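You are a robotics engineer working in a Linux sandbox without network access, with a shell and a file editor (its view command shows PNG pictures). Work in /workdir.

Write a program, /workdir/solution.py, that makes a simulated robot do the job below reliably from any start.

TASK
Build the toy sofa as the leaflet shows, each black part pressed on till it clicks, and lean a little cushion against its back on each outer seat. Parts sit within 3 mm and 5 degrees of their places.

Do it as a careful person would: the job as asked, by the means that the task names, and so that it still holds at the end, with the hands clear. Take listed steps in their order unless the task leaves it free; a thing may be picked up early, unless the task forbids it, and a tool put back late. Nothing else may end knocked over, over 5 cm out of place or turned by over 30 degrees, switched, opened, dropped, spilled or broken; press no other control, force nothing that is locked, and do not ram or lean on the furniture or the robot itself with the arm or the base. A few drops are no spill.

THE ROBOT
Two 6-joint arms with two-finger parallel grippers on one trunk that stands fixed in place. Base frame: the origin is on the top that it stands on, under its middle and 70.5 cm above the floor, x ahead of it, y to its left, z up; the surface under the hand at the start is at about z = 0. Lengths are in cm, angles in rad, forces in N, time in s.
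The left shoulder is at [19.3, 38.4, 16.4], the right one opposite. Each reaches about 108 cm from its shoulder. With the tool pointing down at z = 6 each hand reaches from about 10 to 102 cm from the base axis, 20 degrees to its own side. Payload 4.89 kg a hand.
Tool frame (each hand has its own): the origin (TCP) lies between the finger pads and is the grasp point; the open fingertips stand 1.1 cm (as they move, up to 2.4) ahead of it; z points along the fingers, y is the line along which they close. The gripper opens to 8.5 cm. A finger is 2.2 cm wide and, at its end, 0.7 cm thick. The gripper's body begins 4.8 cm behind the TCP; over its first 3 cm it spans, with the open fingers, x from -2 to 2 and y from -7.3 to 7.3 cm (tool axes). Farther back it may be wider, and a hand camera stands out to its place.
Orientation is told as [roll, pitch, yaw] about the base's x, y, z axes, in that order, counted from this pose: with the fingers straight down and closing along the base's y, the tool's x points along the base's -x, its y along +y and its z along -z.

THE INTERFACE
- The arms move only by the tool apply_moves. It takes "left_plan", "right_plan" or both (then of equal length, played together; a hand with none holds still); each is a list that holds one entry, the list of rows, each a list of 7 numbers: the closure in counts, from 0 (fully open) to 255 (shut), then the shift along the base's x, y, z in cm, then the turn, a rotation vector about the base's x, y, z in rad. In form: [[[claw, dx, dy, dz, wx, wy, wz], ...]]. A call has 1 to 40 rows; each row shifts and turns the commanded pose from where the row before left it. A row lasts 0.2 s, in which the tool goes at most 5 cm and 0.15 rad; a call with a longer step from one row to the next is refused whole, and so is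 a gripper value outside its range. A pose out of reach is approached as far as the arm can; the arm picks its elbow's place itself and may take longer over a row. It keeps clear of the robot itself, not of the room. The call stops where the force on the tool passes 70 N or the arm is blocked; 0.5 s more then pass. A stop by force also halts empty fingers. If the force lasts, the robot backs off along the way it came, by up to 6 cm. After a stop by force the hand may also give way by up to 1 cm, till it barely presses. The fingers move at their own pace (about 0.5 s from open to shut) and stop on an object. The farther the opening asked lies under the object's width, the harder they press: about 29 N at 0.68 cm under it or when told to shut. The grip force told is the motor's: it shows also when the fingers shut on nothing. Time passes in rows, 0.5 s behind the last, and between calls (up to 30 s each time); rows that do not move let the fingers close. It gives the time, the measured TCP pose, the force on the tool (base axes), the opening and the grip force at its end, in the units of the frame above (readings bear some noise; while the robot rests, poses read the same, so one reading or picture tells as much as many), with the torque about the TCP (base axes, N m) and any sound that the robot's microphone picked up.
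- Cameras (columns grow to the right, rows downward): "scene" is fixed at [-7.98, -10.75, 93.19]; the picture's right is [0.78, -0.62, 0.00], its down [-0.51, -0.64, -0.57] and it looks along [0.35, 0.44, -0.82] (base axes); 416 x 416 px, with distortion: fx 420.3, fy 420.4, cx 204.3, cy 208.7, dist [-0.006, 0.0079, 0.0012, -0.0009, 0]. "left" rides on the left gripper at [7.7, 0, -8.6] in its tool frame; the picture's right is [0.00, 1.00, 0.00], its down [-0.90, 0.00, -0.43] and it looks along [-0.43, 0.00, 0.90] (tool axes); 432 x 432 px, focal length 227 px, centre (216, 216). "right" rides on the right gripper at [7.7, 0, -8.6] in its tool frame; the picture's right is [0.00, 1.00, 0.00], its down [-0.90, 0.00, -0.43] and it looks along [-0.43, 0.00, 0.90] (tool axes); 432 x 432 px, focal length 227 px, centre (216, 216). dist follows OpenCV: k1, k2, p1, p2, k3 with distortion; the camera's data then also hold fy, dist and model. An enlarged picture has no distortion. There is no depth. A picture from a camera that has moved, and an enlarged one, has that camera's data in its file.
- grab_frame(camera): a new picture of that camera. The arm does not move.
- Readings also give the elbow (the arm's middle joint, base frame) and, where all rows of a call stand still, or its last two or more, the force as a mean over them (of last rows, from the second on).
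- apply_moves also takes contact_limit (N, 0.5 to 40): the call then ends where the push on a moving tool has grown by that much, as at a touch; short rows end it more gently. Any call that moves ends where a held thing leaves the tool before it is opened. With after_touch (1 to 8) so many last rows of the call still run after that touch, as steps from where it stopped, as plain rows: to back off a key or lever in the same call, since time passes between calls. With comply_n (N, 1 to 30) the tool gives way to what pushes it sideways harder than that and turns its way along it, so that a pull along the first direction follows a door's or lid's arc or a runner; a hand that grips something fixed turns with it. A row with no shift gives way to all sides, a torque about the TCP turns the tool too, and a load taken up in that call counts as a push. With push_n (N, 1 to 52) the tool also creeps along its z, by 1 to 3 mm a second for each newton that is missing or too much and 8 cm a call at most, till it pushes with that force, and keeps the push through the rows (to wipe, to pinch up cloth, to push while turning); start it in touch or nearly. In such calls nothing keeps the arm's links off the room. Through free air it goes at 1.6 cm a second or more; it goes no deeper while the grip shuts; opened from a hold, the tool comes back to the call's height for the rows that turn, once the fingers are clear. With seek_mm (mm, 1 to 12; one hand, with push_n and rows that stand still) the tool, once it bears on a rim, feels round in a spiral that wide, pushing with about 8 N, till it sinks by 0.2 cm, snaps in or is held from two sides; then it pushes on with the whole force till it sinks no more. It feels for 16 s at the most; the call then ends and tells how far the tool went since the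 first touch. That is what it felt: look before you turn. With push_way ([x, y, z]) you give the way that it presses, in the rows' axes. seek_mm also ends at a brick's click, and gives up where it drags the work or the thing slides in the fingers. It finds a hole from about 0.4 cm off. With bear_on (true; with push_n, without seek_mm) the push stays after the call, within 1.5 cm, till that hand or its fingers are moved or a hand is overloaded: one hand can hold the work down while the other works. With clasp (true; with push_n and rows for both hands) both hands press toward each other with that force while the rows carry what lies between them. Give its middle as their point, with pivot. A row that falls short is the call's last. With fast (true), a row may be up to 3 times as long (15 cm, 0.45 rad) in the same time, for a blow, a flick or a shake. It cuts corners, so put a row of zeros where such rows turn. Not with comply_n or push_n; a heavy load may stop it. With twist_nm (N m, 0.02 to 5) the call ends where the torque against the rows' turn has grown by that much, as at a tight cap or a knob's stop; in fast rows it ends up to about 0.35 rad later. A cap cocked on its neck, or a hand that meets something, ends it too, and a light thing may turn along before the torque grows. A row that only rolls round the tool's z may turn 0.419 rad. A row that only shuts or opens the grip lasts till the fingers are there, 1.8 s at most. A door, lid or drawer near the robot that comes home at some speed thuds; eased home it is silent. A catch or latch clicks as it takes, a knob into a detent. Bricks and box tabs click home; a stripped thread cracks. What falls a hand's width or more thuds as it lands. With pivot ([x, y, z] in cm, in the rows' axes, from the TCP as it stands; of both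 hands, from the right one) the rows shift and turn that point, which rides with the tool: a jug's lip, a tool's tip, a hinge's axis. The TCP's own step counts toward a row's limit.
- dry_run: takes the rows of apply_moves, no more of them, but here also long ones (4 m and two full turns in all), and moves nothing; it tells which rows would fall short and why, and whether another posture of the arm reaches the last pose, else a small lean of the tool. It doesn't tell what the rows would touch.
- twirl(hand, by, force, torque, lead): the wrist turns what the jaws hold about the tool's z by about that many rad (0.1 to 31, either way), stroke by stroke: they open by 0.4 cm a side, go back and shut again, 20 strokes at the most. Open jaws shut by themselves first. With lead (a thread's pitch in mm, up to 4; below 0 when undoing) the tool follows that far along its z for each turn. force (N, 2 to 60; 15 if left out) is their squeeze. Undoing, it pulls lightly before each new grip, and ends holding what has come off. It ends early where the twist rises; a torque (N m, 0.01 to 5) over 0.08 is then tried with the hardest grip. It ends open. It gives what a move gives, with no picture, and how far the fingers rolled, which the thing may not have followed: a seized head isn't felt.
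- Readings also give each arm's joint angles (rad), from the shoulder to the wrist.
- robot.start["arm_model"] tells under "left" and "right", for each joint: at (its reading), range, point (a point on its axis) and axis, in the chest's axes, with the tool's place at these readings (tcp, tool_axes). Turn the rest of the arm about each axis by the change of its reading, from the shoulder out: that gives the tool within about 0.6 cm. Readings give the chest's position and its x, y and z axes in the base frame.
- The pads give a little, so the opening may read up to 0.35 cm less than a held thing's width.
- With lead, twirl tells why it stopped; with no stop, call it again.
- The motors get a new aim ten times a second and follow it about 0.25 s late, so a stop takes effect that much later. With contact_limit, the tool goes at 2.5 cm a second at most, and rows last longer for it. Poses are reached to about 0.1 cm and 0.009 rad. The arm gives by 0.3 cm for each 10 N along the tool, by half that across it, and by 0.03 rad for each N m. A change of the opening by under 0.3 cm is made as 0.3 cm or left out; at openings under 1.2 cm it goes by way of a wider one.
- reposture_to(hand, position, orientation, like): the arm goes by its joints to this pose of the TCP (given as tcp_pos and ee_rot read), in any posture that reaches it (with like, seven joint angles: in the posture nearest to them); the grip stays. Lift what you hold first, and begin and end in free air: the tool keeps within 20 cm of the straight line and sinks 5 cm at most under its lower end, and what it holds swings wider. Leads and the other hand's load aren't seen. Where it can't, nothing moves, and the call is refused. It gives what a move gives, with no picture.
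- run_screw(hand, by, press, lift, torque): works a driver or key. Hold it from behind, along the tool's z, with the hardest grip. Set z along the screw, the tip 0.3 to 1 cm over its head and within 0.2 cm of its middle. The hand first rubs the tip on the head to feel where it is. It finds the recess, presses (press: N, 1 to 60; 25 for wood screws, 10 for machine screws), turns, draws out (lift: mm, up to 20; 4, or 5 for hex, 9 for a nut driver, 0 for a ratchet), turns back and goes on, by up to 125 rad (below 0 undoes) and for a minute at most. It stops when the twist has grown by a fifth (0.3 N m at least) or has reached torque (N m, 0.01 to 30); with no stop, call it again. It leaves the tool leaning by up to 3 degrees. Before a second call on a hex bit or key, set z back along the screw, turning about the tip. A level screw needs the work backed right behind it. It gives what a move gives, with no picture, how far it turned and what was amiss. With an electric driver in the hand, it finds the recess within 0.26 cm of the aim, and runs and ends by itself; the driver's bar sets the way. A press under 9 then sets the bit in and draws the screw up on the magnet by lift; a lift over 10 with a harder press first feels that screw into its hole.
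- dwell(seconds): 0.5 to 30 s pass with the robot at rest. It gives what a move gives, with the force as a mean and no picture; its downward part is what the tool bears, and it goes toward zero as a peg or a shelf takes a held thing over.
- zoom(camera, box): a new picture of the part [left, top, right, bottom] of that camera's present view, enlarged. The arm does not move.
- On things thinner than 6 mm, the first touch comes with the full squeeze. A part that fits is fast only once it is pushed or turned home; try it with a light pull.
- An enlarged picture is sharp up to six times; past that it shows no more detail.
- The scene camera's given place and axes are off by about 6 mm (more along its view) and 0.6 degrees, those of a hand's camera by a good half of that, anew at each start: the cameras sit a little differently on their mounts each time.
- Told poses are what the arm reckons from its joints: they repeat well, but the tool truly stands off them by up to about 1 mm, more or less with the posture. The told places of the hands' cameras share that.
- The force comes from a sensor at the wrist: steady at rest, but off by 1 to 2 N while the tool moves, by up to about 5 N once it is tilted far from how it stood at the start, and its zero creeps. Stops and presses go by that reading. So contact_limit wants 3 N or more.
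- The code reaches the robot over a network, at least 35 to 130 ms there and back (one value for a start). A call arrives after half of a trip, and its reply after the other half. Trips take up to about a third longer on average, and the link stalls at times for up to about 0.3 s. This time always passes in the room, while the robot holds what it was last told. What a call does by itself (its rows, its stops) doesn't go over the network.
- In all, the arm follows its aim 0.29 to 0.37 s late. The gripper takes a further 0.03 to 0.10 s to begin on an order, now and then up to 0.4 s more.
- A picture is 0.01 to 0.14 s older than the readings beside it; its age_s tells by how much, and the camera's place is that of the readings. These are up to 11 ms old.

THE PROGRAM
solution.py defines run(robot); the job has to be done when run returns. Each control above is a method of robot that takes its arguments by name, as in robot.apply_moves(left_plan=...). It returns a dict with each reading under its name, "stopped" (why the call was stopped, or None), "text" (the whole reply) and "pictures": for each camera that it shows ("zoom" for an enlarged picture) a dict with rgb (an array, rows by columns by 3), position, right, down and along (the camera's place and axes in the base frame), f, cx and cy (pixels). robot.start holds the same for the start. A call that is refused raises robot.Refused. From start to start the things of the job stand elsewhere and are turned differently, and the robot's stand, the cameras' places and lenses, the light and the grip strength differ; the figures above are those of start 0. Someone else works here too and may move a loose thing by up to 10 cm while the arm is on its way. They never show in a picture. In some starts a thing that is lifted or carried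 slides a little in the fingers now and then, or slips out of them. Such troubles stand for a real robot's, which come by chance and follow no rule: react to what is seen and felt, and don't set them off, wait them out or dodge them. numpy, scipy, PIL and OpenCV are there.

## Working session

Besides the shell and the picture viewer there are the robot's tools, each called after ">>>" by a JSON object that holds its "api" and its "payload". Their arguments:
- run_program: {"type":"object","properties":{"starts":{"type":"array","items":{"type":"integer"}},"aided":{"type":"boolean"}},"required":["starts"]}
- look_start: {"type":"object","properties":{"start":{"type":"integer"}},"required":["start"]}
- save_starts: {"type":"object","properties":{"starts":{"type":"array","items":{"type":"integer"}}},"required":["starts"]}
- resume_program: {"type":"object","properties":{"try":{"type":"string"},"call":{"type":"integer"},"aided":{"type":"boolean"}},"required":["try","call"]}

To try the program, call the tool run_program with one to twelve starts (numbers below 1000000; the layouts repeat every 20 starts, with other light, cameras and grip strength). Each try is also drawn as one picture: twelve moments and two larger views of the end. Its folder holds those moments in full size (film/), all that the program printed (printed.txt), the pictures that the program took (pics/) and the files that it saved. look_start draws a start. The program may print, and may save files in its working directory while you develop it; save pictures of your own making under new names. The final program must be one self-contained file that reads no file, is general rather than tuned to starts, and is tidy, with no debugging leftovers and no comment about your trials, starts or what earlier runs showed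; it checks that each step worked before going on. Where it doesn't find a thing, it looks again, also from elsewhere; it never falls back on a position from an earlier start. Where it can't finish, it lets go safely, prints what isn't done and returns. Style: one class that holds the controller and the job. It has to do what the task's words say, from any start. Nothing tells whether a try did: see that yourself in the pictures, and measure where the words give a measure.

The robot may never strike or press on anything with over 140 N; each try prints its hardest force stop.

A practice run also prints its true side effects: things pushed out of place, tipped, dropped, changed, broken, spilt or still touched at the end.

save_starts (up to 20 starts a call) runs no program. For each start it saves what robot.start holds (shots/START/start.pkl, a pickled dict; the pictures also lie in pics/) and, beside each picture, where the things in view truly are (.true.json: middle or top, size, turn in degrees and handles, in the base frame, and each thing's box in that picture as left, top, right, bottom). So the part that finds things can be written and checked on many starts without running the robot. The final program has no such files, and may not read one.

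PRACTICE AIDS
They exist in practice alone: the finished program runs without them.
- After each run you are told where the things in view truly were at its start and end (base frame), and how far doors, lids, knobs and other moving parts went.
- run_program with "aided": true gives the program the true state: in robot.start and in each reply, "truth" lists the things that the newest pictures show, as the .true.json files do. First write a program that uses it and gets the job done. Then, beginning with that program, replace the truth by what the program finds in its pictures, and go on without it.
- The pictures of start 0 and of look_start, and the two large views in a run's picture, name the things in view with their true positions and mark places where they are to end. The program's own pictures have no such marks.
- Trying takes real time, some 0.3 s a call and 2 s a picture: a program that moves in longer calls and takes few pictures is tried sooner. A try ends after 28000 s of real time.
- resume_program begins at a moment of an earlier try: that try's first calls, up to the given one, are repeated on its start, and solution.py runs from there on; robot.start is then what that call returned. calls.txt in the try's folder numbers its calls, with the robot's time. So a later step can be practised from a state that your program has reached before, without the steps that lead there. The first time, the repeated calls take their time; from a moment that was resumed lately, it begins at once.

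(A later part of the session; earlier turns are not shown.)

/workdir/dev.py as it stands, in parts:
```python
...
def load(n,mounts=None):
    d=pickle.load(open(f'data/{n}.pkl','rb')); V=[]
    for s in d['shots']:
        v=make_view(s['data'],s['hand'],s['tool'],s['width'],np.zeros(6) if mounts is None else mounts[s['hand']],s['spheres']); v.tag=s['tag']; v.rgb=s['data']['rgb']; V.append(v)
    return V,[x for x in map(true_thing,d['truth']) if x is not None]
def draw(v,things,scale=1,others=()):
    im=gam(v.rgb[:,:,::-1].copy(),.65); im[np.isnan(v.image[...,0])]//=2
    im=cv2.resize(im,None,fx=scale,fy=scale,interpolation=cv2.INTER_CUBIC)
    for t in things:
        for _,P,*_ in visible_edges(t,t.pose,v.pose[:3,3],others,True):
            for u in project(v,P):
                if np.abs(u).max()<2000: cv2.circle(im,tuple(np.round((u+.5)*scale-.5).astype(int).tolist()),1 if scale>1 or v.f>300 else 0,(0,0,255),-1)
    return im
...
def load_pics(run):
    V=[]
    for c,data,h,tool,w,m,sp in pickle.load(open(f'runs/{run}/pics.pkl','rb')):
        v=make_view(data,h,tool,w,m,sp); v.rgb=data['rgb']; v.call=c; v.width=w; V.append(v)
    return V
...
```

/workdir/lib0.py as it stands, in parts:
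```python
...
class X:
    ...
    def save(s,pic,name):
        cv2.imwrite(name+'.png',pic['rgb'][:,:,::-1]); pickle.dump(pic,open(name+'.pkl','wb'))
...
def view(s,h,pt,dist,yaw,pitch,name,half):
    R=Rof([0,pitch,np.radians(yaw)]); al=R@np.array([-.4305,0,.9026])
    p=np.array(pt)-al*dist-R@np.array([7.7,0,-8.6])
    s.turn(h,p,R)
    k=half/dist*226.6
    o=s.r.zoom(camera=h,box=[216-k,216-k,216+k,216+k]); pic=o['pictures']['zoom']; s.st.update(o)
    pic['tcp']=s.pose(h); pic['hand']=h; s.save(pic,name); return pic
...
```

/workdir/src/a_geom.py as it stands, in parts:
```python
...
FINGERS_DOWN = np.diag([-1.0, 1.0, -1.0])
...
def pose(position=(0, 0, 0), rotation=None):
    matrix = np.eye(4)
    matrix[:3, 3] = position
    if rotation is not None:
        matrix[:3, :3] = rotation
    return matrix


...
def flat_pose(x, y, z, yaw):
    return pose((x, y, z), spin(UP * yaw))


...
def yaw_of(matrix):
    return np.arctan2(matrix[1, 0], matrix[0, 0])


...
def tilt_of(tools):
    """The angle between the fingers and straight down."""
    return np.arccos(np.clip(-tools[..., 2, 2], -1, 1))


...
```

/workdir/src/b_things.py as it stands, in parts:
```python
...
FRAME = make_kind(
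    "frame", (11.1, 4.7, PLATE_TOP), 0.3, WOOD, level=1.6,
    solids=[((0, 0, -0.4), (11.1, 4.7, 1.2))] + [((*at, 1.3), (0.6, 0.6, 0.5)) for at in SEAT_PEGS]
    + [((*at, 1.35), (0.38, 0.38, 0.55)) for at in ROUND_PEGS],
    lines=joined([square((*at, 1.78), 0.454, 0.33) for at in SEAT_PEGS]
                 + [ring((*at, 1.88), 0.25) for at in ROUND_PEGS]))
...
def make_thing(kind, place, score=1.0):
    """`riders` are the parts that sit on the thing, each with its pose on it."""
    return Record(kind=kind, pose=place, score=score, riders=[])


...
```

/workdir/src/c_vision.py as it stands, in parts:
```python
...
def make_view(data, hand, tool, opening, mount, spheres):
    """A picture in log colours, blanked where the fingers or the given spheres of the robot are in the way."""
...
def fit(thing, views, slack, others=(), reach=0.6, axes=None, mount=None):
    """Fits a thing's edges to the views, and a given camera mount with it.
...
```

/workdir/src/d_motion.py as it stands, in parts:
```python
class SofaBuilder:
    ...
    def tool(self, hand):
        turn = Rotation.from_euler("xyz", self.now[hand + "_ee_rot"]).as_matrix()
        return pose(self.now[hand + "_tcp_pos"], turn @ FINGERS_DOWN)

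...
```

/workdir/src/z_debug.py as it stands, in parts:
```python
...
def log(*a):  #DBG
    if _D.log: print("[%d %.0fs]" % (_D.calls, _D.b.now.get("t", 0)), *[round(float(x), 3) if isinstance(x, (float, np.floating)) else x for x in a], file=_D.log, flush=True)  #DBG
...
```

```bash
cd /workdir && cat pk.py dev.py; cat src/z_debug.py; cat src/c_vision.py
```

```text
exec(open('dev.py').read())
ims=[]
for a in sys.argv[1:]:
    run,calls=a.split(':'); V={v.call:v for v in load_pics(run)}
    for c in calls.split(','):
        v=V[int(c)]; im=cv2.resize(gam(v.rgb[:,:,::-1].copy(),.6),(400,400),interpolation=cv2.INTER_AREA); cv2.putText(im,'%s %s %s'%(run[4:],c,v.hand),(4,16),0,.55,(0,0,255),1); ims.append(im)
while len(ims)%4: ims.append(ims[0]*0)
cv2.imwrite('v/a.png',np.vstack([np.hstack(ims[k:k+4]) for k in range(0,len(ims),4)]))
import pickle,time,sys,glob
for f in sorted(glob.glob('src/*.py')):
    if 'e_job' in f: continue
    exec(compile(open(f).read()+(open('src/e_job.py').read() if 'd_motion' in f else ''),f,'exec'))
np.set_printoptions(precision=2,suppress=True,linewidth=170)
from mont import mont
from util import gam
KIND={'seat':SEAT,'arm':ARM,'back':BACK,'roll':ROLL,'cushion':CUSHION,'frame':FRAME,'seats':LONG_TRAY,'arms':WIDE_TRAY}
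def true_thing(t):
    k=KIND.get(t['name'].split()[-1])
    if k is None or 'centre' not in t: return None
    c=np.array(t['centre'],float); y=np.radians(t['yaw'])
    if k is FRAME: P=flat_pose(c[0],c[1],1.6,y)
    elif k is LONG_TRAY: P=flat_pose(c[0],c[1],1.4,y+np.pi/2)
    elif k is WIDE_TRAY: P=flat_pose(c[0],c[1],1.2,y)
    elif k is BACK: P=flat_pose(c[0],c[1],c[2]-.4,y)
    elif k is ARM and t['tilt']>45: P=flat_pose(*c,y)@pose((0,0,0),spin([0,np.pi/2,0]))
    else: P=flat_pose(*c,y)
    return make_thing(k,P)
def load(n,mounts=None):
    d=pickle.load(open(f'data/{n}.pkl','rb')); V=[]
    for s in d['shots']:
        v=make_view(s['data'],s['hand'],s['tool'],s['width'],np.zeros(6) if mounts is None else mounts[s['hand']],s['spheres']); v.tag=s['tag']; v.rgb=s['data']['rgb']; V.append(v)
    return V,[x for x in map(true_thing,d['truth']) if x is not None]
def draw(v,things,scale=1,others=()):
    im=gam(v.rgb[:,:,::-1].copy(),.65); im[np.isnan(v.image[...,0])]//=2
    im=cv2.resize(im,None,fx=scale,fy=scale,interpolation=cv2.INTER_CUBIC)
    for t in things:
        for _,P,*_ in visible_edges(t,t.pose,v.pose[:3,3],others,True):
            for u in project(v,P):
                if np.abs(u).max()<2000: cv2.circle(im,tuple(np.round((u+.5)*scale-.5).astype(int).tolist()),1 if scale>1 or v.f>300 else 0,(0,0,255),-1)
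    return im
def yaw_err(a,b):
    R=a[:3,:3].T@b[:3,:3]; return min(apart(pose((0,0,0),R@Q),np.eye(4))[1] for Q in QUARTER_TURNS)
class Stub:
    Refused=ValueError
    def __init__(s): s.start={}
def offline(n):
    b=SofaBuilder(Stub()); d=pickle.load(open(f'data/{n}.pkl','rb')); T=[x for x in map(true_thing,d['truth']) if x is not None]
    for h,y in (('left',35),('right',-35)):
        q=joints_for(h,facing_down((31,y,45))); b.now[h+'_joint angles']=np.insert(q,2,0); b.now[h+'_tcp_pos']=[31,y,45]; b.now[h+'_ee_rot']=[0,0,0]; b.now[h+'_grip_width']=8.5
    b.frame=[t for t in T if t.kind is FRAME][0]; b.trays=[t for t in T if t.kind.rim]; b.loose=[t for t in T if t.kind.finish is not WOOD]
    b.left_end=max(42,max(carry(t.pose,CORNERS*t.kind.half)[:,1].max() for t in b.trays)); b.mark_zone(); return b
def load_pics(run):
    V=[]
    for c,data,h,tool,w,m,sp in pickle.load(open(f'runs/{run}/pics.pkl','rb')):
        v=make_view(data,h,tool,w,m,sp); v.rgb=data['rgb']; v.call=c; v.width=w; V.append(v)
    return V
def show(run,lo,hi,name='v/a.png',cols=4,size=400):
    V=[v for v in load_pics(run) if lo<=v.call<=hi]; ims=[]
    for v in V:
        im=cv2.resize(gam(v.rgb[:,:,::-1].copy(),.65),(size,size),interpolation=cv2.INTER_AREA); cv2.putText(im,'%d %s'%(v.call,v.hand),(4,16),0,.55,(0,0,255),1); ims.append(im)
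    while len(ims)%cols: ims.append(ims[0]*0)
    cv2.imwrite(name,np.vstack([np.hstack(ims[k:k+cols]) for k in range(0,len(ims),cols)])); return V
def from_state(run,call):
    b=offline(0); restore(b,pickle.load(open(f'runs/{run}/state_{call}.pkl','rb'))); return b
STEPS_=[(s.name,s.kind,s.seats+s.askew) for s in STEPS]
import pickle, traceback, os, time  #DBG
np.set_printoptions(precision=2, suppress=True, linewidth=200, legacy="1.25")  #DBG
_D = Record(log=None, pics=[], calls=0, b=None, strict=False)  #DBG
def log(*a):  #DBG
    if _D.log: print("[%d %.0fs]" % (_D.calls, _D.b.now.get("t", 0)), *[round(float(x), 3) if isinstance(x, (float, np.floating)) else x for x in a], file=_D.log, flush=True)  #DBG
def trace(b, hand, reply, options):  #DBG
    if reply["stopped"] and "contact_limit" not in options or reply.get("heard"): log("  >", str(reply["stopped"])[:110], reply.get("heard"), b.joints(hand) if "blocked" in str(reply["stopped"]) else "")  #DBG
    for l in reply["text"].splitlines():  #DBG
        if "leant" in l or "struck" in l or "touch" in l and "arm" in l: log("  !!", l[:120], b.joints(hand))  #DBG
def keep_picture(*a):  #DBG
    _D.pics.append((_D.calls,) + tuple(np.array(x) if isinstance(x, np.ndarray) else x for x in a))  #DBG
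def state_of(b):  #DBG
    t = lambda x: (x.kind.name, x.pose, x.score)  #DBG
    return dict(opening=dict(b.opening), mount={h: m.copy() for h, m in b.mount.items()}, frame=t(b.frame), riders=[(t(r), s) for r, s in b.frame.riders], trays=[t(x) for x in b.trays], loose=[t(x) for x in b.loose], zone=b.zone, left_end=b.left_end)  #DBG
def restore(b, s):  #DBG
    K = {k.name: k for k in (FRAME, SEAT, ARM, BACK, ROLL, CUSHION, LONG_TRAY, WIDE_TRAY)}  #DBG
    t = lambda x: make_thing(K[x[0]], x[1], x[2])  #DBG
    b.opening, b.mount, b.frame, b.trays, b.loose, b.zone, b.left_end = s["opening"], s["mount"], t(s["frame"]), [t(x) for x in s["trays"]], [t(x) for x in s["loose"]], s["zone"], s["left_end"]  #DBG
    same = lambda r, p: min((q for st in STEPS if st.kind.name == r[0] for q in st.seats), key=lambda q: np.abs(q - p).sum())  #DBG
    b.frame.riders = [(t(r), same(r, p)) for r, p in s["riders"]]  #DBG
def resumed_at(b):  #DBG
    return (pickle.loads(RESUME[1]).get("near"), False) if RESUME else (None, True)  #DBG
def checkpoint(b, name, near=None):  #DBG
    log("=====", name); pickle.dump(dict(state_of(b), near=near), open("state_%d.pkl" % _D.calls, "wb"))  #DBG
class Counting:  #DBG
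    def __init__(self, robot): self._r = robot; self.start = robot.start; self.Refused = robot.Refused  #DBG
    def __getattr__(self, name):  #DBG
        f = getattr(self._r, name)  #DBG
        def g(**k):  #DBG
            _D.calls += 1; return f(**k)  #DBG
        return g  #DBG
def debug_run(robot):  #DBG
    b = _D.b = SofaBuilder(Counting(robot)); _D.log = open("log.txt", "w"); _D.pics = []; _D.calls = 0; t0 = time.process_time()  #DBG
    try:  #DBG
        if RESUME:  #DBG
            restore(b, pickle.loads(RESUME[1])); _D.calls = RESUME[0]  #DBG
            b.now.update(robot.dwell(seconds=0.5))  #DBG
            resumed(b)  #DBG
        else: b.build()  #DBG
    except Exception:  #DBG
        log(traceback.format_exc()); print(traceback.format_exc()[-400:])  #DBG
    log("end; cpu", time.process_time() - t0, "pics", len(_D.pics))  #DBG
    pickle.dump(_D.pics, open("pics.pkl", "wb")); _D.log.close()  #DBG
def resumed(b):  #DBG
    b.build()  #DBG
RESUME = None  #DBG

# ---------------------------------------------------------------- pictures

SPHERE_POINTS = 1.06 * unit(np.array([p for p in itertools.product((-1.0, 0, 1), repeat=3) if any(p)]))


def camera_at(tool):
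    """Where a hand's camera would be with the tool at this pose."""
    axes = np.stack([[0, 1, 0], np.cross(CAMERA_ALONG, [0, 1, 0]), CAMERA_ALONG], 1)
    return Record(pose=tool @ pose(CAMERA_PLACE, axes), f=227.0, centre=np.array([215.5, 215.5]))


def project(view, points):
    local = (points - view.pose[:3, 3]) @ view.pose[:3, :3]
    return local[..., :2] / np.maximum(local[..., 2:], 0.3) * view.f + view.centre


def remount(view, mount):
    """Corrects the camera's told pose by its error on the mount: a shift and a turn in the tool's axes."""
    axes = view.tool[:3, :3]
    view.pose = pose(view.told[:3, 3] + axes @ mount[:3], spin(axes @ mount[3:]) @ view.told[:3, :3])


def make_view(data, hand, tool, opening, mount, spheres):
    """A picture in log colours, blanked where the fingers or the given spheres of the robot are in the way."""
    image = np.log(cv2.GaussianBlur(data["rgb"].astype(np.float32), (0, 0), 0.8) + 6)
    view = Record(hand=hand, tool=tool, f=data["f"], centre=np.array([data["cx"], data["cy"]]) - 0.5,
                  told=pose(data["position"], np.stack([data["right"], data["down"], data["along"]], 1)))
    remount(view, mount)
    y, tip = opening / 2, tip_reach(opening)
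    pad = (0, y + 0.4, tip - 1.9) + CORNERS * (1.25, 0.55, 2.05)
    knuckle = (0, y + 0.8, tip - 2.4) + CORNERS * (0.9, 0.8, 1.9)
    outer = np.vstack([(0, y + 1.7, tip - 4.7) + CORNERS * (1.6, 1.8, 1.3), (0, 5.5, -8) + CORNERS * (1.6, 1.8, 1)])
    inner = np.vstack([(0, y + 0.75, tip - 5) + CORNERS * (2.1, 0.85, 0.9), (0, 1.6, -8) + CORNERS * (2.1, 0.8, 0.5)])
    shapes = [carry(tool, shape * (1, side, 1)) for side in (-1, 1)
              for shape in (pad, knuckle, outer, inner, (0, 2, -6.5) + CORNERS * (2.1, 2, 1.7))]
    hidden = np.zeros(image.shape[:2], np.uint8)
    for points in shapes + [ball[:3] + ball[3] * SPHERE_POINTS for ball in spheres]:
        points = points[(points - view.pose[:3, 3]) @ view.pose[:3, 2] > 0.5]
        if len(points) > 2:
            cv2.fillConvexPoly(hidden, cv2.convexHull(project(view, points).clip(-2e4, 2e4).astype(np.int32)), 1)
    image[hidden > 0] = np.nan
    view.image = image
    shown = image[::6, ::6][hidden[::6, ::6] == 0].reshape(-1, 3)
    warmth = shown[:, 0] - shown[:, 2]
    view.table = np.median(shown[warmth >= np.median(warmth)], 0) if len(shown) else np.zeros(3)
    return view


def colours(view, points):
    """Log colours at points; NaN where they are not in sight."""
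    pixels = project(view, points).astype(np.float32)
    flat = pixels.reshape(len(pixels), -1, 2)
    found = [cv2.remap(view.image, flat[k:k + 30000], None, cv2.INTER_LINEAR, borderValue=(np.nan,) * 3)
             for k in range(0, len(flat), 30000)]
    return np.vstack(found).reshape(*pixels.shape[:-1], 3)


def skin_outline(skin, eye, count=44):
    rays, sight = skin - eye, unit(skin.mean(0) - eye)
    across = unit(np.cross(sight, np.eye(3)[np.abs(sight).argmin()]))
    flat = rays @ np.c_[across, np.cross(sight, across)] / (rays @ sight)[:, None]
    order = cv2.convexHull(flat.astype(np.float32), returnPoints=False)[:, 0]
    order = np.r_[order, order[0]]
    lengths = np.r_[0, np.cumsum(np.linalg.norm(np.diff(flat[order], axis=0), axis=1))]
    stations = (np.arange(count) + 0.5) / count * lengths[-1]
    points = np.stack([np.interp(stations, lengths, skin[order, k]) for k in range(3)], 1)
    ways = np.diff(skin[order], axis=0)[np.searchsorted(lengths, stations) - 1]
    return points, unit(np.cross(ways, points - eye)), np.ones(count)


def outline(kind, place, eye):
    """Points of a thing's outline as seen from the eye, and for each the way outward and how much it counts."""
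    if kind.skin is not None:
        return skin_outline(carry(place, kind.skin), eye)
    toward = unit(carry(inverse(place), eye) - kind.seeds)
    across = toward - (toward * kind.ways).sum(1, keepdims=True) * kind.ways
    share = kind.finish.grazing / (np.linalg.norm(across, axis=1, keepdims=True) + 1e-9)
    across = unit(across)
    normals = share * across + np.sqrt(np.maximum(1 - share ** 2, 0)) * np.cross(kind.ways, across)
    seen = (share[:, 0] < 1) & (normals * kind.signs >= 0).all(1)
    on_corner = kind.signs.all(1, keepdims=True)
    outward = np.where(on_corner, normals - kind.finish.grazing * toward, np.cross(kind.ways, toward))
    worth = np.where((toward * kind.signs).max(1) < 2 * kind.finish.grazing, 0.2, 1.0)
    return carry(place, (kind.seeds + kind.radius * normals)[seen]), unit(outward[seen]) @ place[:3, :3].T, worth[seen]


def in_line_with(eye, points, bodies, behind=True):
    """Which lines of sight pass through one of the bodies, (kind, pose) each, before the points or also behind them."""
    hit = np.zeros(len(points), bool)
    for kind, place in bodies:
        origin, rays = carry(inverse(place), eye), (points - eye) @ place[:3, :3] + 1e-9
        near, far = (-kind.half - origin) / rays, (kind.half - origin) / rays
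        hit |= np.minimum(near, far).max(1) < np.maximum(near, far).min(1).clip(None, np.inf if behind else 0.99)
    return hit


def bodies_of(things):
    return [(kind, thing.pose @ seat) for thing in things for kind, seat in members(thing) if kind.finish is not WOOD]


def visible_edges(thing, place, eye, others=(), details=False):
    """For each member of a thing at this place: its finish, and the edges that no other part hides or adjoins."""
    bodies = [(kind, place @ seat) for kind, seat in members(thing)]
    edges = []
    for body in bodies:
        kind, at = body
        points, outward, worth = outline(kind, at, eye)
        if details and kind.lines is not None:
            marks = carry(at, kind.lines[0])
            points, worth = np.vstack([points, marks]), np.r_[worth, np.ones(len(marks))]
            outward = np.vstack([outward, unit(np.cross(kind.lines[1] @ at[:3, :3].T, eye - marks))])
        rest = [other for other in bodies if other is not body and other[0].finish is not WOOD] + list(others)
        adjoined = in_line_with(eye, points - 0.2 * outward, rest) | in_line_with(eye, points + 0.2 * outward, rest)
        edges.append((kind.finish, points[~adjoined], outward[~adjoined], worth[~adjoined]))
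        if kind.finish is CREAM and adjoined.any():
            before = adjoined & ~in_line_with(eye, points + 0.2 * outward, rest, behind=False)
            before &= ~in_line_with(eye, points - 0.2 * outward, rest, behind=False)
            edges.append((CREAM_ON_BLACK, points[before], outward[before], worth[before]))
        if details and kind.seams is not None and unit(eye - at[:3, 3]) @ at[:3, 2] > 0.4:
            points, ways = carry(at, kind.seams[0]), kind.seams[1] @ at[:3, :3].T
            clear = ~in_line_with(eye, points, rest, behind=False)
            edges.append((SEAM, points[clear], unit(np.cross(ways, eye - points))[clear], np.ones(clear.sum())))
    return [edge for edge in edges if len(edge[1])]


# ---------------------------------------------------------------- finding things

def contrast(finish, step):
    """From about -0.3 to 1: how much a step in colour, outward, looks like the outline of this finish."""
    cues = step @ finish.cues.T.astype(np.float32)
    gaudy = np.abs(step[..., 0] - step[..., 2]) + 2 * np.abs(step[..., 1] - 0.65 * step[..., 0] - 0.35 * step[..., 2])
    return np.clip(np.minimum(np.minimum(cues[..., 0], cues[..., 1]), 4.6 - 4 * gaudy), -0.3, 1)


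def sweep(thing, views, spots, yaws, others=(), probe=None):
    """Tries a thing's outline at the spots (x, y), turned by the yaws; gives the peaks as (score, pose), best first."""
    found = []
    tiles = np.floor(spots / 9) @ [1, 1000]
    for tile in np.unique(tiles):
        here = spots[tiles == tile]
        middle = np.r_[here.mean(0), 0]
        shifts = (np.c_[here, np.zeros(len(here))] - middle).astype(np.float32)[:, None]
        around = middle + thing.pose[2, 3] * UP + ring(0, thing.kind.half.max())[0]
        sight = [np.isfinite(colours(view, around)[:, 0]).mean() * unit(view.pose[:3, 3] - middle)[2] ** 2
                 for view in views]
        chosen = [views[k] for k in np.argsort(sight)[::-1][:3] if sight[k] > 0.1]
        places, scores = [], []
        for yaw in yaws if chosen else ():
            place = flat_pose(*middle, yaw) @ pose(thing.pose[2, 3] * UP, thing.pose[:3, :3])
            total, count, most = np.zeros(len(here)), np.zeros(len(here)), 1
            for view in chosen:
                edges = visible_edges(thing, place, view.pose[:3, 3], others)
                wide = probe or max(0.3, 2.6 * np.linalg.norm(view.pose[:3, 3] - middle) / view.f)
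                most = max(most, sum(worth[::2].sum() for *_, worth in edges))
                for finish, points, outward, worth in edges:
                    steps = (-0.22, 0.35, -0.8) if thing.kind.rim else (-wide, wide)
                    inner, *outer = (colours(view, (points + step * outward)[::2].astype(np.float32) + shifts)
                                     for step in steps)
                    values = np.min([contrast(finish, colour - inner) for colour in outer], 0)
                    total += np.nan_to_num(values) @ worth[::2]
                    count += np.isfinite(values) @ worth[::2]
            places.append(place)
            scores.append(total / np.maximum(count, 0.8 * most))
        scores = np.reshape(scores, (-1, len(here)))
        for _ in range(3):
            if scores.max(initial=0) > 0:
                turn, spot = np.unravel_index(scores.argmax(), scores.shape)
                found.append((scores[turn, spot], shifted(places[turn], shifts[spot, 0])))
                scores[:, np.linalg.norm(here - here[spot], axis=1) < 3] = 0
    return sorted(found, key=lambda entry: -entry[0])


def grid(low, high, step):
    return np.stack(np.meshgrid(*(np.arange(a, b, step) for a, b in zip(low, high))), -1).reshape(-1, 2)


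def likeness(finish, views, points):
    """How much the points have the colour of this finish, as a mean over the views that show them."""
    values = np.array([contrast(finish, view.table - colours(view, points)) for view in views])
    return np.nansum(values, 0) / np.maximum(np.isfinite(values).sum(0), 1)


def shown(views, points):
    return np.any([np.isfinite(colours(view, points)[..., 0]) for view in views], 0)


def find_parts(views, spots, kinds, others=(), floor=0.0):
    """Candidates for loose parts of these kinds at the spots."""
    found = []
    for kind in kinds:
        for axis in PARTS[kind.name].axes:
            thing = make_thing(kind, shifted(resting(kind, axis), floor * UP))
            length, width = sorted(np.delete(kind.half, axis))[::-1]
            level = thing.pose[2, 3] + (kind.half[axis] - 0.3) * (kind.finish is BLACK)
            points = np.c_[spots, np.full(len(spots), level)]
            for offsets in (np.zeros((1, 3)), ring(0, max(width - 0.7, 0.1), 6)[0]):
                if len(points):
                    points = points[likeness(kind.finish, views, points[:, None] + offsets).mean(1) > kind.finish.alike]
            yaws = np.arange(0, np.pi / 2 if length == width else np.pi, min(0.5 / length, 0.2))
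            peaks = sweep(thing, views, points[:, :2], yaws, others)
            found += [make_thing(kind, place, score) for score, place in peaks]
    return found


def rank(thing):
    """A candidate's score, raised for a large part, since a small one also fits into its end."""
    penalty = PARTS[thing.kind.name].axes.get(np.abs(thing.pose[2, :3]).argmax(), 0)
    return thing.score + 0.015 * thing.kind.half.sum() - penalty


def overlap(a, b):
    """Whether two parts would fill the same room."""
    return any(box_distance(carry(p.pose, box_spheres(p.kind.half, 0.6)[:, :3]), [(q.pose, q.kind.half)]).min() < 0
               for p, q in ((a, b), (b, a)))


# ---------------------------------------------------------------- measuring things

def find_edges(view, finish, points, outward, reach):
    """For each point the offset of the likeliest edge within reach, and a weight that is 0 where there is none."""
    eye = view.pose[:3, 3]
    pixel = np.linalg.norm(points - eye, axis=1).mean() / view.f
    step = max(pixel / 2, reach / 30, 0.035 * (finish is SEAM))
    offsets = np.arange(-np.ceil(reach / step) - 3, np.ceil(reach / step) + 4) * step
    along = unit(np.cross(outward, eye - points))[:, None] * max(pixel, 0.04 if finish is WOOD else 0.08)
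    lines = points[:, None] + offsets[:, None] * outward[:, None]
    profile = sum(colours(view, lines + k * along) for k in (-1, 0, 1)) / 3
    rise = profile[:, 4:] - profile[:, :-4]
    if finish is SEAM:
        rise = profile[:, 2:-2] - np.maximum(profile[:, 4:], profile[:, :-4])
    slope = np.linalg.norm(rise, axis=2) if finish.edge is None else rise @ finish.edge
    seen = np.isfinite(slope[:, slope.shape[1] // 2])
    slope = np.nan_to_num(slope)
    before, peak, after, offsets = slope[:, :-2], slope[:, 1:-1], slope[:, 2:], offsets[3:-3]
    merit = peak * (peak >= before) * (peak > after) * np.exp(-(offsets / (reach + step)) ** 2)
    row, best = np.arange(len(points)), merit.argmax(1)
    before, peak, after = before[row, best], peak[row, best], after[row, best]
    fine = np.clip(0.5 * (after - before) / np.maximum(2 * peak - before - after, 1e-6), -0.5, 0.5)
    weight = np.clip(peak / 0.12, 0, 1) * (merit.max(1) > 0.025) * min(1.0, 0.035 / pixel)
    return offsets[best] + step * fine, weight * seen, seen, pixel


def fit(thing, views, slack, others=(), reach=0.6, axes=None, mount=None):
    """Fits a thing's edges to the views, and a given camera mount with it.

    slack says how far the pose may be off: three shifts and three turns along `axes` (the base's if None).
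    Gives the pose, the count of the edges in sight and the share of them that agree with it.
    """
    place, axes = thing.pose, np.eye(3) if axes is None else axes
    stiffness = 1 / np.r_[slack, [0.4] * 3 + [0.012] * 3 if mount is not None else [1e-6] * 6] ** 2
    moved = np.r_[np.zeros(6), np.zeros(6) if mount is None else mount]
    for span in (reach, reach * 0.6, reach * 0.35, 0.15, 0.12):
        rows, misses, weights, limits, in_sight = [np.zeros((0, 12))], [[]], [[]], [[]], [[]]
        for view in views:
            eye, tool_axes = view.pose[:3, 3], view.tool[:3, :3]
            for finish, points, outward, worth in visible_edges(thing, place, eye, others, details=True):
                miss, weight, seen, pixel = find_edges(view, finish, points, outward, span)
                rows.append(np.hstack([outward @ axes, np.cross(points - place[:3, 3], outward) @ axes,
                                       -outward @ tool_axes, -np.cross(points - eye, outward) @ tool_axes]))
                misses.append(miss)
                weights.append(weight * worth)
                limits.append(np.full(len(miss), max(span / 4, pixel * 0.6)))
                in_sight.append(worth * (weight > 0.4 if finish is SEAM else seen))
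        rows, misses, weights, limits = np.vstack(rows), np.hstack(misses), np.hstack(weights), np.hstack(limits)
        change = np.zeros(12)
        for _ in range(6):
            trust = weights / (1 + ((misses - rows @ change) / limits) ** 2) / (3 * limits) ** 2
            information = rows.T @ (rows * trust[:, None]) + np.diag(stiffness)
            change = np.linalg.solve(information, rows.T @ (trust * misses) - stiffness * moved)
        moved += change
        place = pose(place[:3, 3] + axes @ change[:3], spin(axes @ change[3:6]) @ place[:3, :3])
        if mount is not None:
            mount[:] = moved[6:]
            for view in views:
                remount(view, mount)
    agreeing, in_sight = (np.abs(misses - rows @ change) < 2.5 * limits) & (weights > 0), np.hstack(in_sight)
    return Record(pose=place, count=in_sight.sum(), share=in_sight @ agreeing / max(in_sight.sum(), 20))


def levelled(place):
    """The pose turned by the least angle that sets one of its axes upright, and that angle."""
    axis = np.abs(place[2, :3]).argmax()
    turn = np.cross(place[:3, axis] * np.sign(place[2, axis]), UP)
    angle = np.arcsin(min(np.linalg.norm(turn), 1))
    return pose(place[:3, 3], spin(unit(turn) * angle) @ place[:3, :3]), angle


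def best_fit(kind, starts, views, slack, others, reach):
    """Of the fits from these poses, the one whose edges and colours agree best with the views, and its score."""
    results = [fit(make_thing(kind, start), views, slack, others, reach) for start in starts]
    for result in results:
        peaks = sweep(make_thing(kind, result.pose), views, result.pose[None, :2, 3], [0.0], others)
        result.score = (result.share + (peaks[0][0] if peaks else 0)) / 2
    return max(results, key=lambda result: result.score)


def leaning(kind, flat):
    """Poses in which a part that seems to lie flat might be propped on a rim or on another part."""
    for axis, angle in itertools.product(np.argsort(np.abs(flat[2, :3]))[:2], (0.0, 0.3, -0.3, 0.6, -0.6)):
        turn = spin(flat[:3, axis] * angle) @ flat[:3, :3]
        rise = height_of(kind, turn) - height_of(kind, flat[:3, :3])
        yield pose(flat[:3, 3] + min(rise, 1.5) * UP, turn)


def settle(thing, views, others, floor_under, all_round=False):
    """Measures a loose part and scores it anew. Unless it plainly leans, it lies flat at about the floor's level.

    With views from all round, steep leans are tried as well.
    """
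    kind, first = thing.kind, levelled(thing.pose)[0]
    if all_round:
        free = best_fit(kind, leaning(kind, first), views, (1, 1, 1, 0.3, 0.3, 0.2), others, 0.8)
    else:
        free = best_fit(kind, [first], views, (1, 1, 0.5, 0.1, 0.1, 0.2), others, 0.6)
    (flat, lean), (floor, doubt) = levelled(free.pose), floor_under(first[:3, 3])
    starts = [pose((*place[:2, 3], floor + height_of(kind, place[:3, :3])), place[:3, :3]) for place in (flat, first)]
    lying = best_fit(kind, starts, views, (0.5, 0.5, doubt, 1e-3, 1e-3, 0.1), others, 0.4)
    foot = carry(free.pose, np.sign(free.pose[2, :3]) * (kind.radius - kind.half)) - kind.radius * UP
    margin = 0.5 if all_round else 1.0
    odd = (free.share > lying.share + 0.12 * margin and free.score > lying.score
           and (lean > 0.12 or free.pose[2, 3] > starts[0][2, 3] + 0.7 * margin)
           and foot[2] > np.subtract(*floor_under(foot)) - 0.2)
    if all_round: log("propped", lying.share, free.share, lying.score, free.score, free.pose[:3, 3], np.degrees(lean), odd)  #DBG
    thing.pose, thing.score = (free.pose, free.score - 0.1) if odd else (lying.pose, lying.score)
    if kind is SEAT:
        thing.score += 0.5 * (1 - thing.score) * np.clip(right_way_up(thing, views, others)[1] - 0.2, 0, 1)


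def own_turns(kind, loosely=0.0):
    """The quarter turns that leave a part's box as it is."""
    return [turn for turn in QUARTER_TURNS if np.abs(np.abs(turn) @ kind.half - kind.half).max() <= loosely]


def marks_shown(kind, place, view, others):
    """Up to 1: how plainly the view shows the pale seam on the part's top or the holes in its underside."""
    eye = view.pose[:3, 3]
    facing = unit(eye - place[:3, 3]) @ place[:3, 2]
    if facing > 0.25 and kind.seams is not None:
        points, ways = kind.seams
        offsets = np.linspace(-0.45, 0.45, 19)
        across = carry(place, points[:, None] + offsets[:, None] * np.cross(ways, UP)[:, None])
        tone = colours(view, across) @ BLACK.edge
        ridge = (tone[:, 4:-4] - np.maximum(tone[:, :-8], tone[:, 8:])).max(1)
        return np.mean(np.nan_to_num(np.clip((ridge - 0.08) / 0.2, 0, 1)) * ~in_line_with(eye, across[:, 9], others))
    if facing < -0.25 and kind.holes:
        depths = []
        for x, y, radius in kind.holes:
            centres = np.array([x, y, -kind.half[2]]) + np.vstack([[0, 0, 0], ring(0, 0.2, 6)[0]])
            probes = np.vstack([[0, 0, 0], ring(0, radius + 0.25, 8)[0]])
            brightness = colours(view, carry(place, centres[:, None] + probes))
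            depths.append((np.sort(brightness[:, 1:, 0], 1)[:, 1] - brightness[:, 0, 0]).max())
        return np.nan_to_num(np.clip((np.array(depths) - 0.2) / 0.25, -0.3, 1)).mean()
    return 0.0


def right_way_up(thing, views, others):
    """The part's pose with its z toward its top, and how plainly the views show that; in doubt it is upright."""
    choices = [thing.pose @ pose(rotation=turn) for turn in own_turns(thing.kind, 0.15)]
    proofs = [sum(marks_shown(thing.kind, place, view, others) for view in views) for place in choices]
    best = np.argmax([proof + 0.2 * place[2, 2] for proof, place in zip(proofs, choices)])
    return choices[best], proofs[best]
```

```bash
cd /workdir && cat > t29.py <<'E'
exec(open('dev.py').read())
V=load_pics('028_start44')
ims=[]
fr=make_thing(FRAME,flat_pose(37.0,-1.6,1.6,np.radians(-151)))
for v in V:
    if v.call<=31:
        print(v.call,v.hand,v.tool[:3,3],np.degrees(yaw_of(v.tool@pose(rotation=FINGERS_DOWN))),np.degrees(tilt_of(v.tool)), v.pose[:3,3])
        if v.call>=16:
            im=draw(v,[fr],1); ims.append(cv2.resize(im,(400,400)))
while len(ims)%3: ims.append(ims[0]*0)
cv2.imwrite('v/a.png',np.vstack([np.hstack(ims[k:k+3]) for k in range(0,len(ims),3)]))
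E
python3 t29.py; cat runs/028_start44/calls.txt | head -32 | cut -c1-150
```

```text
5 left [29.94 35.   38.01] 0.0 5.500394833255844 [23.06 34.98 47.35]
8 right [32.02 11.99 37.96] -0.11459155902616465 5.674877417713489 [25.2  12.04 47.25]
11 right [ 31.98 -11.97  38.02] 0.1145915590261646 5.789417267864564 [ 25.18 -11.86  47.31]
16 right [37.14 -0.98 32.23] 4.8532019635180265e-20 0.30854703810454553 [29.49 -0.89 40.83]
19 right [30.38 -0.27 10.64] 90.01166961505233 0.3085470381033643 [30.41 -7.87 18.82]
22 right [36.05 -0.46 27.37] 165.0118449976771 0.11459155902399143 [43.36 -2.38 35.59]
25 right [43.55 -1.24 10.62] -89.49600759943458 0.11459155902717198 [43.57  6.44 18.71]
30 left [37.75 -2.09 24.43] -59.58761069360562 0.16205688289242537 [33.86  4.57 33.09]
1 1.5 s apply_moves
2 3.0 s apply_moves
3 3.3 s dry_run
4 7.0 s apply_moves
5 7.0 s grab_frame
6 7.2 s dry_run
7 10.7 s apply_moves
8 10.7 s grab_frame
9 10.9 s dry_run
10 13.6 s apply_moves
11 13.6 s grab_frame
12 24.6 s dry_run
13 27.7 s apply_moves
14 27.9 s dry_run
15 29.8 s apply_moves
16 29.9 s zoom
17 30.3 s dry_run
18 34.2 s apply_moves
19 34.2 s zoom
20 34.5 s dry_run
21 38.0 s apply_moves
22 38.0 s zoom
23 38.5 s dry_run
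24 47.0 s apply_moves
25 47.1 s zoom
26 47.5 s dry_run
27 52.4 s apply_moves
28 52.6 s dry_run
29 56.3 s apply_moves
30 56.3 s zoom
31 56.8 s dry_run
32 60.6 s apply_moves
```

View /workdir/v/a.png

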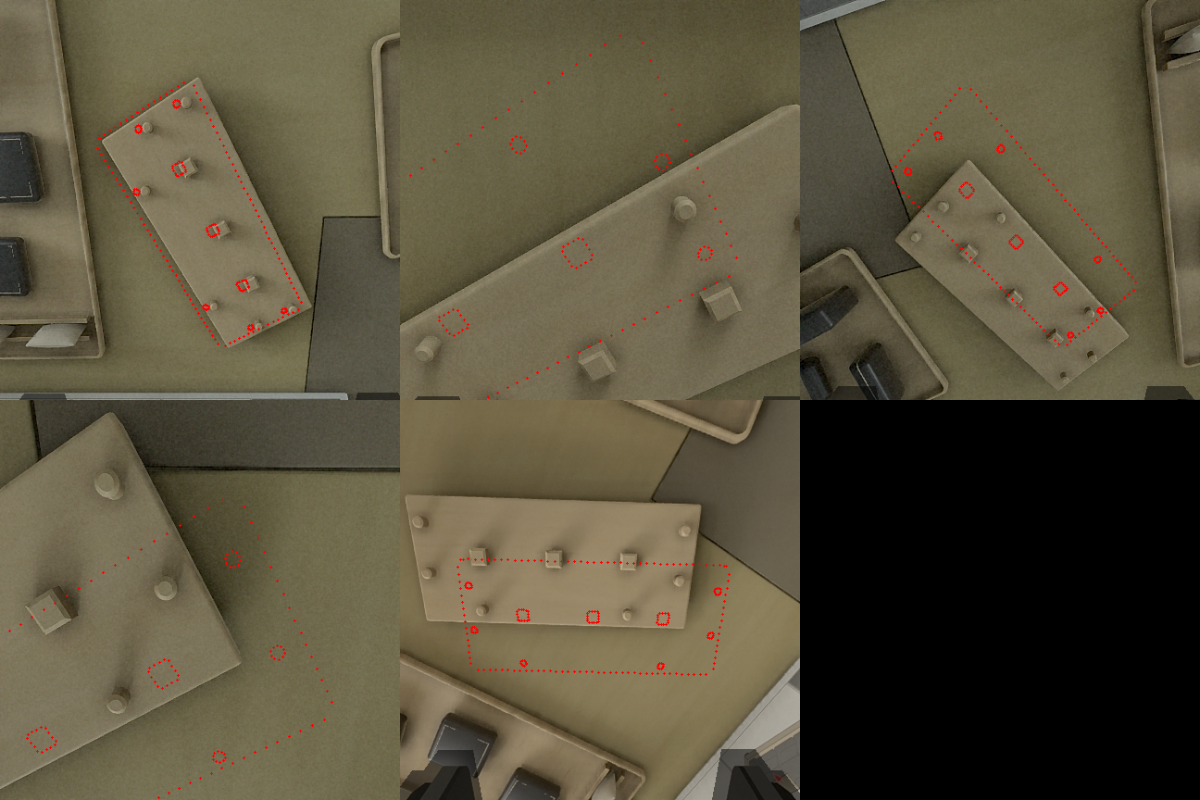

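```bash
cd /workdir && cat src/b_things.py | sed -n 1,128p; cat > t30.py <<'E'
exec(open('dev.py').read())
import os,re
rows=[]
for run in sorted(os.listdir('runs')):
    if run[:3] not in ('025','026','028'): continue
    log_=open(f'runs/{run}/log.txt').read()
    cal={}
    for m in re.finditer(r'\[(\d+) \d+s\] calib (left|right) ([\d.]+) \[([^\]]*)\] (-?[\d.]+)',log_):
        cal[int(m[1])]=(m[2],np.array(m[4].split(),float),float(m[5]))
    P=pickle.load(open(f'runs/{run}/pics.pkl','rb'))
    out={}
    for c,data,h,tool,w,m,sp in P:
        if c not in cal: continue
        rows.append((run,c,h,data,tool,w,m,sp,cal[c]))
pickle.dump(rows,open('v/calib.pkl','wb')); print(len(rows))
E
python3 t30.py
```

```text
# ---------------------------------------------------------------- the things of the job


def ring(centre, radius, count=10):
    """Points and tangents of a level circle."""
    angles = np.arange(count) * 2 * np.pi / count
    spokes = np.c_[np.cos(angles), np.sin(angles), 0 * angles]
    return centre + radius * spokes, np.cross(UP, spokes)


def square(centre, half, reach, count=4):
    """Points and tangents along the sides of a level square."""
    spokes = np.repeat(ring(0, 1, 4)[0], count, 0)
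    ways = np.cross(UP, spokes)
    return centre + half * spokes + ways * np.tile(np.linspace(-reach, reach, count), 4)[:, None], ways


def joined(lines):
    return [np.vstack(column) for column in zip(*lines)]


def make_kind(name, half, radius, finish, **more):
    """A box with rounded edges; its outline is traced from seeds on the edges and corners of its core."""
    half = np.array(half, float)
    core, spacing = half - radius, max(0.3, half.max() / 20)
    seeds, ways, signs = [], [], []
    for axis, corner in itertools.product(range(3), CORNERS):
        count = int(round(2 * core[axis] / spacing))
        for share in (np.arange(count) + 0.5) / max(count, 1) * 2 - 1:
            way = np.eye(3)[axis]
            seeds.append(core * (corner * (1 - way) + share * way))
            ways.append(way * corner)
            signs.append(corner * (1 - way))
    count = int(2 * np.pi * radius / spacing) if radius > 0.4 else 0
    for k, corner in itertools.product(range(count), CORNERS):
        height = (2 * k + 1) / count - 1
        seeds.append(core * corner)
        ways.append(np.r_[np.sqrt(1 - height ** 2) * np.array([np.cos(2.4 * k), np.sin(2.4 * k)]), height])
        signs.append(corner)
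    plain = dict(solids=[((0, 0, 0), half)], rim=False, skin=None, lines=None, seams=None, holes=[], press_at=[0])
    return Record(name=name, half=half, radius=radius, finish=finish, seeds=np.array(seeds), ways=np.array(ways),
                  signs=np.array(signs), **{**plain, **more})


def pillow(half):
    """Points on a cushion that is thickest in its middle and thins out to its seams."""
    u, v, side = np.array(list(itertools.product(*[np.sin(np.linspace(-1, 1, 11) * np.pi / 2)] * 2, (-1, 1)))).T
    return np.c_[u, side * ((1 - np.abs(u) ** 3) * (1 - np.abs(v) ** 3)) ** 0.68, v] * half


def make_tray(name, length, width, height, rails=()):
    """A tray, with rails across it at the given x; its origin lies in the middle of its rim's level."""
    ends = (0.25 - length / 2, length / 2 - 0.25, *rails)
    walls = [((x, 0, 0.2 - height / 2), (0.25, width / 2, height / 2)) for x in ends]
    walls += [((0, s * (width / 2 - 0.25), 0.2 - height / 2), (length / 2, 0.25, height / 2)) for s in (-1, 1)]
    floor = ((0, 0, 0.2 - height + TRAY_FLOOR / 2), (length / 2, width / 2, TRAY_FLOOR / 2))
    return make_kind(name, (length / 2, width / 2, 0.2), 0.2, WOOD, solids=walls + [floor], level=height - 0.2,
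                     rim=True)


# How a surface differs from what lies round it: both rows of `cues` weigh the step in log colour across its
# outline, and so does `edge`. Glossy faces mirror the table, and so fade, once seen flatter than `grazing`.
# A part is looked for where the colour is at least `alike`, and believed in from a score of `sure` on.
BLACK = Record(cues=np.array([[2.3, 0, -1.4], [3.0, 0, -3.0]]), edge=np.array([1.0, 0.2, -0.6]), grazing=0.33,
               alike=0.65, sure=0.6)
CREAM = Record(cues=np.array([[0, 0, -2.0], [4.0, 0, -4.0]]), edge=np.array([0.4, 0, -1.0]), grazing=0.0,
               alike=0.3, sure=0.76)
WOOD = Record(cues=np.array([[-3.5, -1.5, 0], [-3.5, -1.5, 0]]), edge=None, grazing=0.0)
CREAM_ON_BLACK = Record(cues=np.array([[0, 0, -2.0], [0, -1.0, 0]]), edge=CREAM.edge)
SEAM = Record(edge=BLACK.edge)

TRAY_FLOOR = 0.5
PLATE_TOP = 0.8     # above the frame's origin; the frame's +y points to the sofa's rear
SEAT_PEGS = [(x, -0.6) for x in (-5.8, 0, 5.8)]
ROUND_PEGS = [(s * x, y) for s in (-1, 1) for x, y in ((9.95, -2.9), (9.95, 0.7), (6.0, 3.5))]

FRAME = make_kind(
    "frame", (11.1, 4.7, PLATE_TOP), 0.3, WOOD, level=1.6,
    solids=[((0, 0, -0.4), (11.1, 4.7, 1.2))] + [((*at, 1.3), (0.6, 0.6, 0.5)) for at in SEAT_PEGS]
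    + [((*at, 1.35), (0.38, 0.38, 0.55)) for at in ROUND_PEGS],
    lines=joined([square((*at, 1.78), 0.454, 0.33) for at in SEAT_PEGS]
                 + [ring((*at, 1.88), 0.25) for at in ROUND_PEGS]))
SEAT = make_kind("seat", (2.8, 2.8, 1.0), 0.5, BLACK, seams=square((0, 0, 1.0), 2.2, 1.8, 6), holes=[(0, 0, 0.6)])
ARM = make_kind("arm", (1.1, 3.3, 2.3), 0.5, BLACK, holes=[(0, -1.8, 0.4), (0, 1.8, 0.4)],
                seams=(np.linspace((0, -2.5, 2.32), (0, 2.5, 2.32), 14), np.tile((0.0, 1, 0), (14, 1))))
BACK = make_kind("back", (11.1, 1.1, 3.3), 0.5, BLACK, holes=[(-6, 0, 0.4), (6, 0, 0.4)], press_at=[3.4, -3.4, 6, -6],
                 solids=[((0, 0, 0), (11.1, 1.1, 3.3)), ((0, 0, 3.7), (1.7, 0.38, 0.4))],
                 lines=joined([np.multiply(ring((x, 0, 3.95), 0.39), [[[1]], [[-1]]]) for x in (-1.3, 1.3)]))
ROLL = make_kind("head roll", (2.6, 1.1, 1.2), 0.95, BLACK, holes=[(-1.3, 0, 0.4), (1.3, 0, 0.4)])
CUSHION = make_kind("cushion", (2.3, 0.75, 2.3), 0.5, CREAM, skin=pillow((2.3, 0.75, 2.3)))
LONG_TRAY = make_tray("tray of seats", 32.0, 15.0, 1.6, rails=(11.4, 13.6))
WIDE_TRAY = make_tray("tray of arms", 27.0, 18.0, 1.4)

# Each kind of part, how many there are, and which of its axes may be upright, with a penalty for the rare ones.
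PARTS = {kind.name: Record(kind=kind, count=count, axes=axes) for kind, count, axes in (
    (SEAT, 3, {2: 0, 0: 0.1}), (ARM, 2, {0: 0, 2: 0, 1: 0.1}), (BACK, 1, {2: 0, 1: 0.05}), (ROLL, 1, {2: 0, 0: 0.2}),
    (CUSHION, 2, {2: 0, 1: 0.03}))}

# The 24 ways to turn a box onto its own axes.
QUARTER_TURNS = np.round(Rotation.create_group("O").as_matrix())


def make_thing(kind, place, score=1.0):
    """`riders` are the parts that sit on the thing, each with its pose on it."""
    return Record(kind=kind, pose=place, score=score, riders=[])


def members(thing):
    return [(thing.kind, np.eye(4))] + [(rider.kind, seat) for rider, seat in thing.riders]


def boxes_of(thing):
    return [(thing.pose @ seat @ pose(middle), np.array(half))
            for kind, seat in members(thing) for middle, half in kind.solids]


def height_of(kind, rotation):
    """How far the middle of a part lies above its lowest point."""
    return np.abs(rotation[2]) @ (kind.half - kind.radius) + kind.radius


def resting(kind, axis):
    """A part on the table with the given axis upright, or a frame or tray as it stands."""
    if kind.finish is WOOD:
        return pose(UP * kind.level)
    rotation = np.roll(np.eye(3), 2 - axis, 0)
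    return pose(UP * (kind.half[axis] + TRAY_FLOOR / 2), rotation)
264
```

```bash
cd /workdir && cat > t31.py <<'E'
exec(open('dev.py').read())
import inspect
rows=pickle.load(open('v/calib.pkl','rb'))
src=open('src/c_vision.py').read()
a=src.index('def find_edges'); b=src.index('def fit(')
exec(src[a:b].replace('merit.max(1) > 0.025','merit.max(1) > max(0.025, K * view.grain)'))
res=[]
last={}
for run,c,h,data,tool,w,m,sp,cal in rows: last[run,h]=cal
for run,c,h,data,tool,w,m,sp,cal in rows:
    if run=='028_start44': continue
    v=make_view(data,h,tool,w,m,sp)
    v.grain=np.nanmedian(np.linalg.norm(v.image[::4,3:]-v.image[::4,:-3],axis=2))
    _,p,y=cal
    fr=make_thing(FRAME,flat_pose(p[0],p[1],1.6,np.radians(y)))
    K=0
    fr.pose=fit(fr,[v],(0.4,0.4,0.03,0.003,0.003,0.04),reach=0.6).pose
    null=make_thing(FRAME,fr.pose@flat_pose(2.1,1.7,0,0.3))
    r=[v.grain]
    for K in (0,1,1.5,2,2.5,3):
        r+=[fit(fr,[v],(0.4,0.4,0.03,0.003,0.003,0.04),reach=0.6).share,fit(null,[v],(0.4,0.4,0.03,0.003,0.003,0.04),reach=0.6).share]
    res.append(r)
res=np.array(res); np.save('v/res.npy',res)
np.set_printoptions(precision=3)
for lo,hi in ((0,.01),(.01,.015),(.015,.02),(.02,.025),(.025,.03),(.03,.04),(.04,1)):
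    s=res[(res[:,0]>=lo)&(res[:,0]<hi)]
    if len(s): print(lo,hi,len(s),'true min',s[:,1::2].min(0),'mean',s[:,1::2].mean(0),'\n      null max',s[:,2::2].max(0),'mean',s[:,2::2].mean(0))
E
time python3 t31.py
```

```text
0.015 0.02 14 true min [0.845 0.845 0.845 0.845 0.836 0.836] mean [0.903 0.903 0.903 0.898 0.894 0.889] 
      null max [0.289 0.289 0.289 0.218 0.195 0.144] mean [0.232 0.232 0.213 0.153 0.105 0.079]
0.02 0.025 47 true min [0.596 0.596 0.583 0.569 0.56  0.547] mean [0.911 0.911 0.906 0.899 0.892 0.886] 
      null max [0.566 0.566 0.4   0.333 0.281 0.247] mean [0.371 0.371 0.237 0.152 0.108 0.09 ]
0.025 0.03 57 true min [0.633 0.624 0.601 0.592 0.587 0.578] mean [0.891 0.89  0.882 0.878 0.872 0.866] 
      null max [0.656 0.606 0.381 0.33  0.258 0.23 ] mean [0.412 0.377 0.221 0.153 0.12  0.099]
0.03 0.04 74 true min [0.688 0.688 0.688 0.665 0.661 0.651] mean [0.892 0.889 0.882 0.876 0.87  0.863] 
      null max [0.775 0.626 0.352 0.27  0.169 0.149] mean [0.513 0.367 0.202 0.122 0.093 0.076]
0.04 1 64 true min [0.665 0.578 0.537 0.5   0.482 0.477] mean [0.885 0.874 0.863 0.851 0.84  0.824] 
      null max [0.819 0.57  0.313 0.231 0.213 0.213] mean [0.638 0.357 0.191 0.122 0.09  0.071]
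real	0m44.020s
user	0m43.504s
sys	0m0.196s
```

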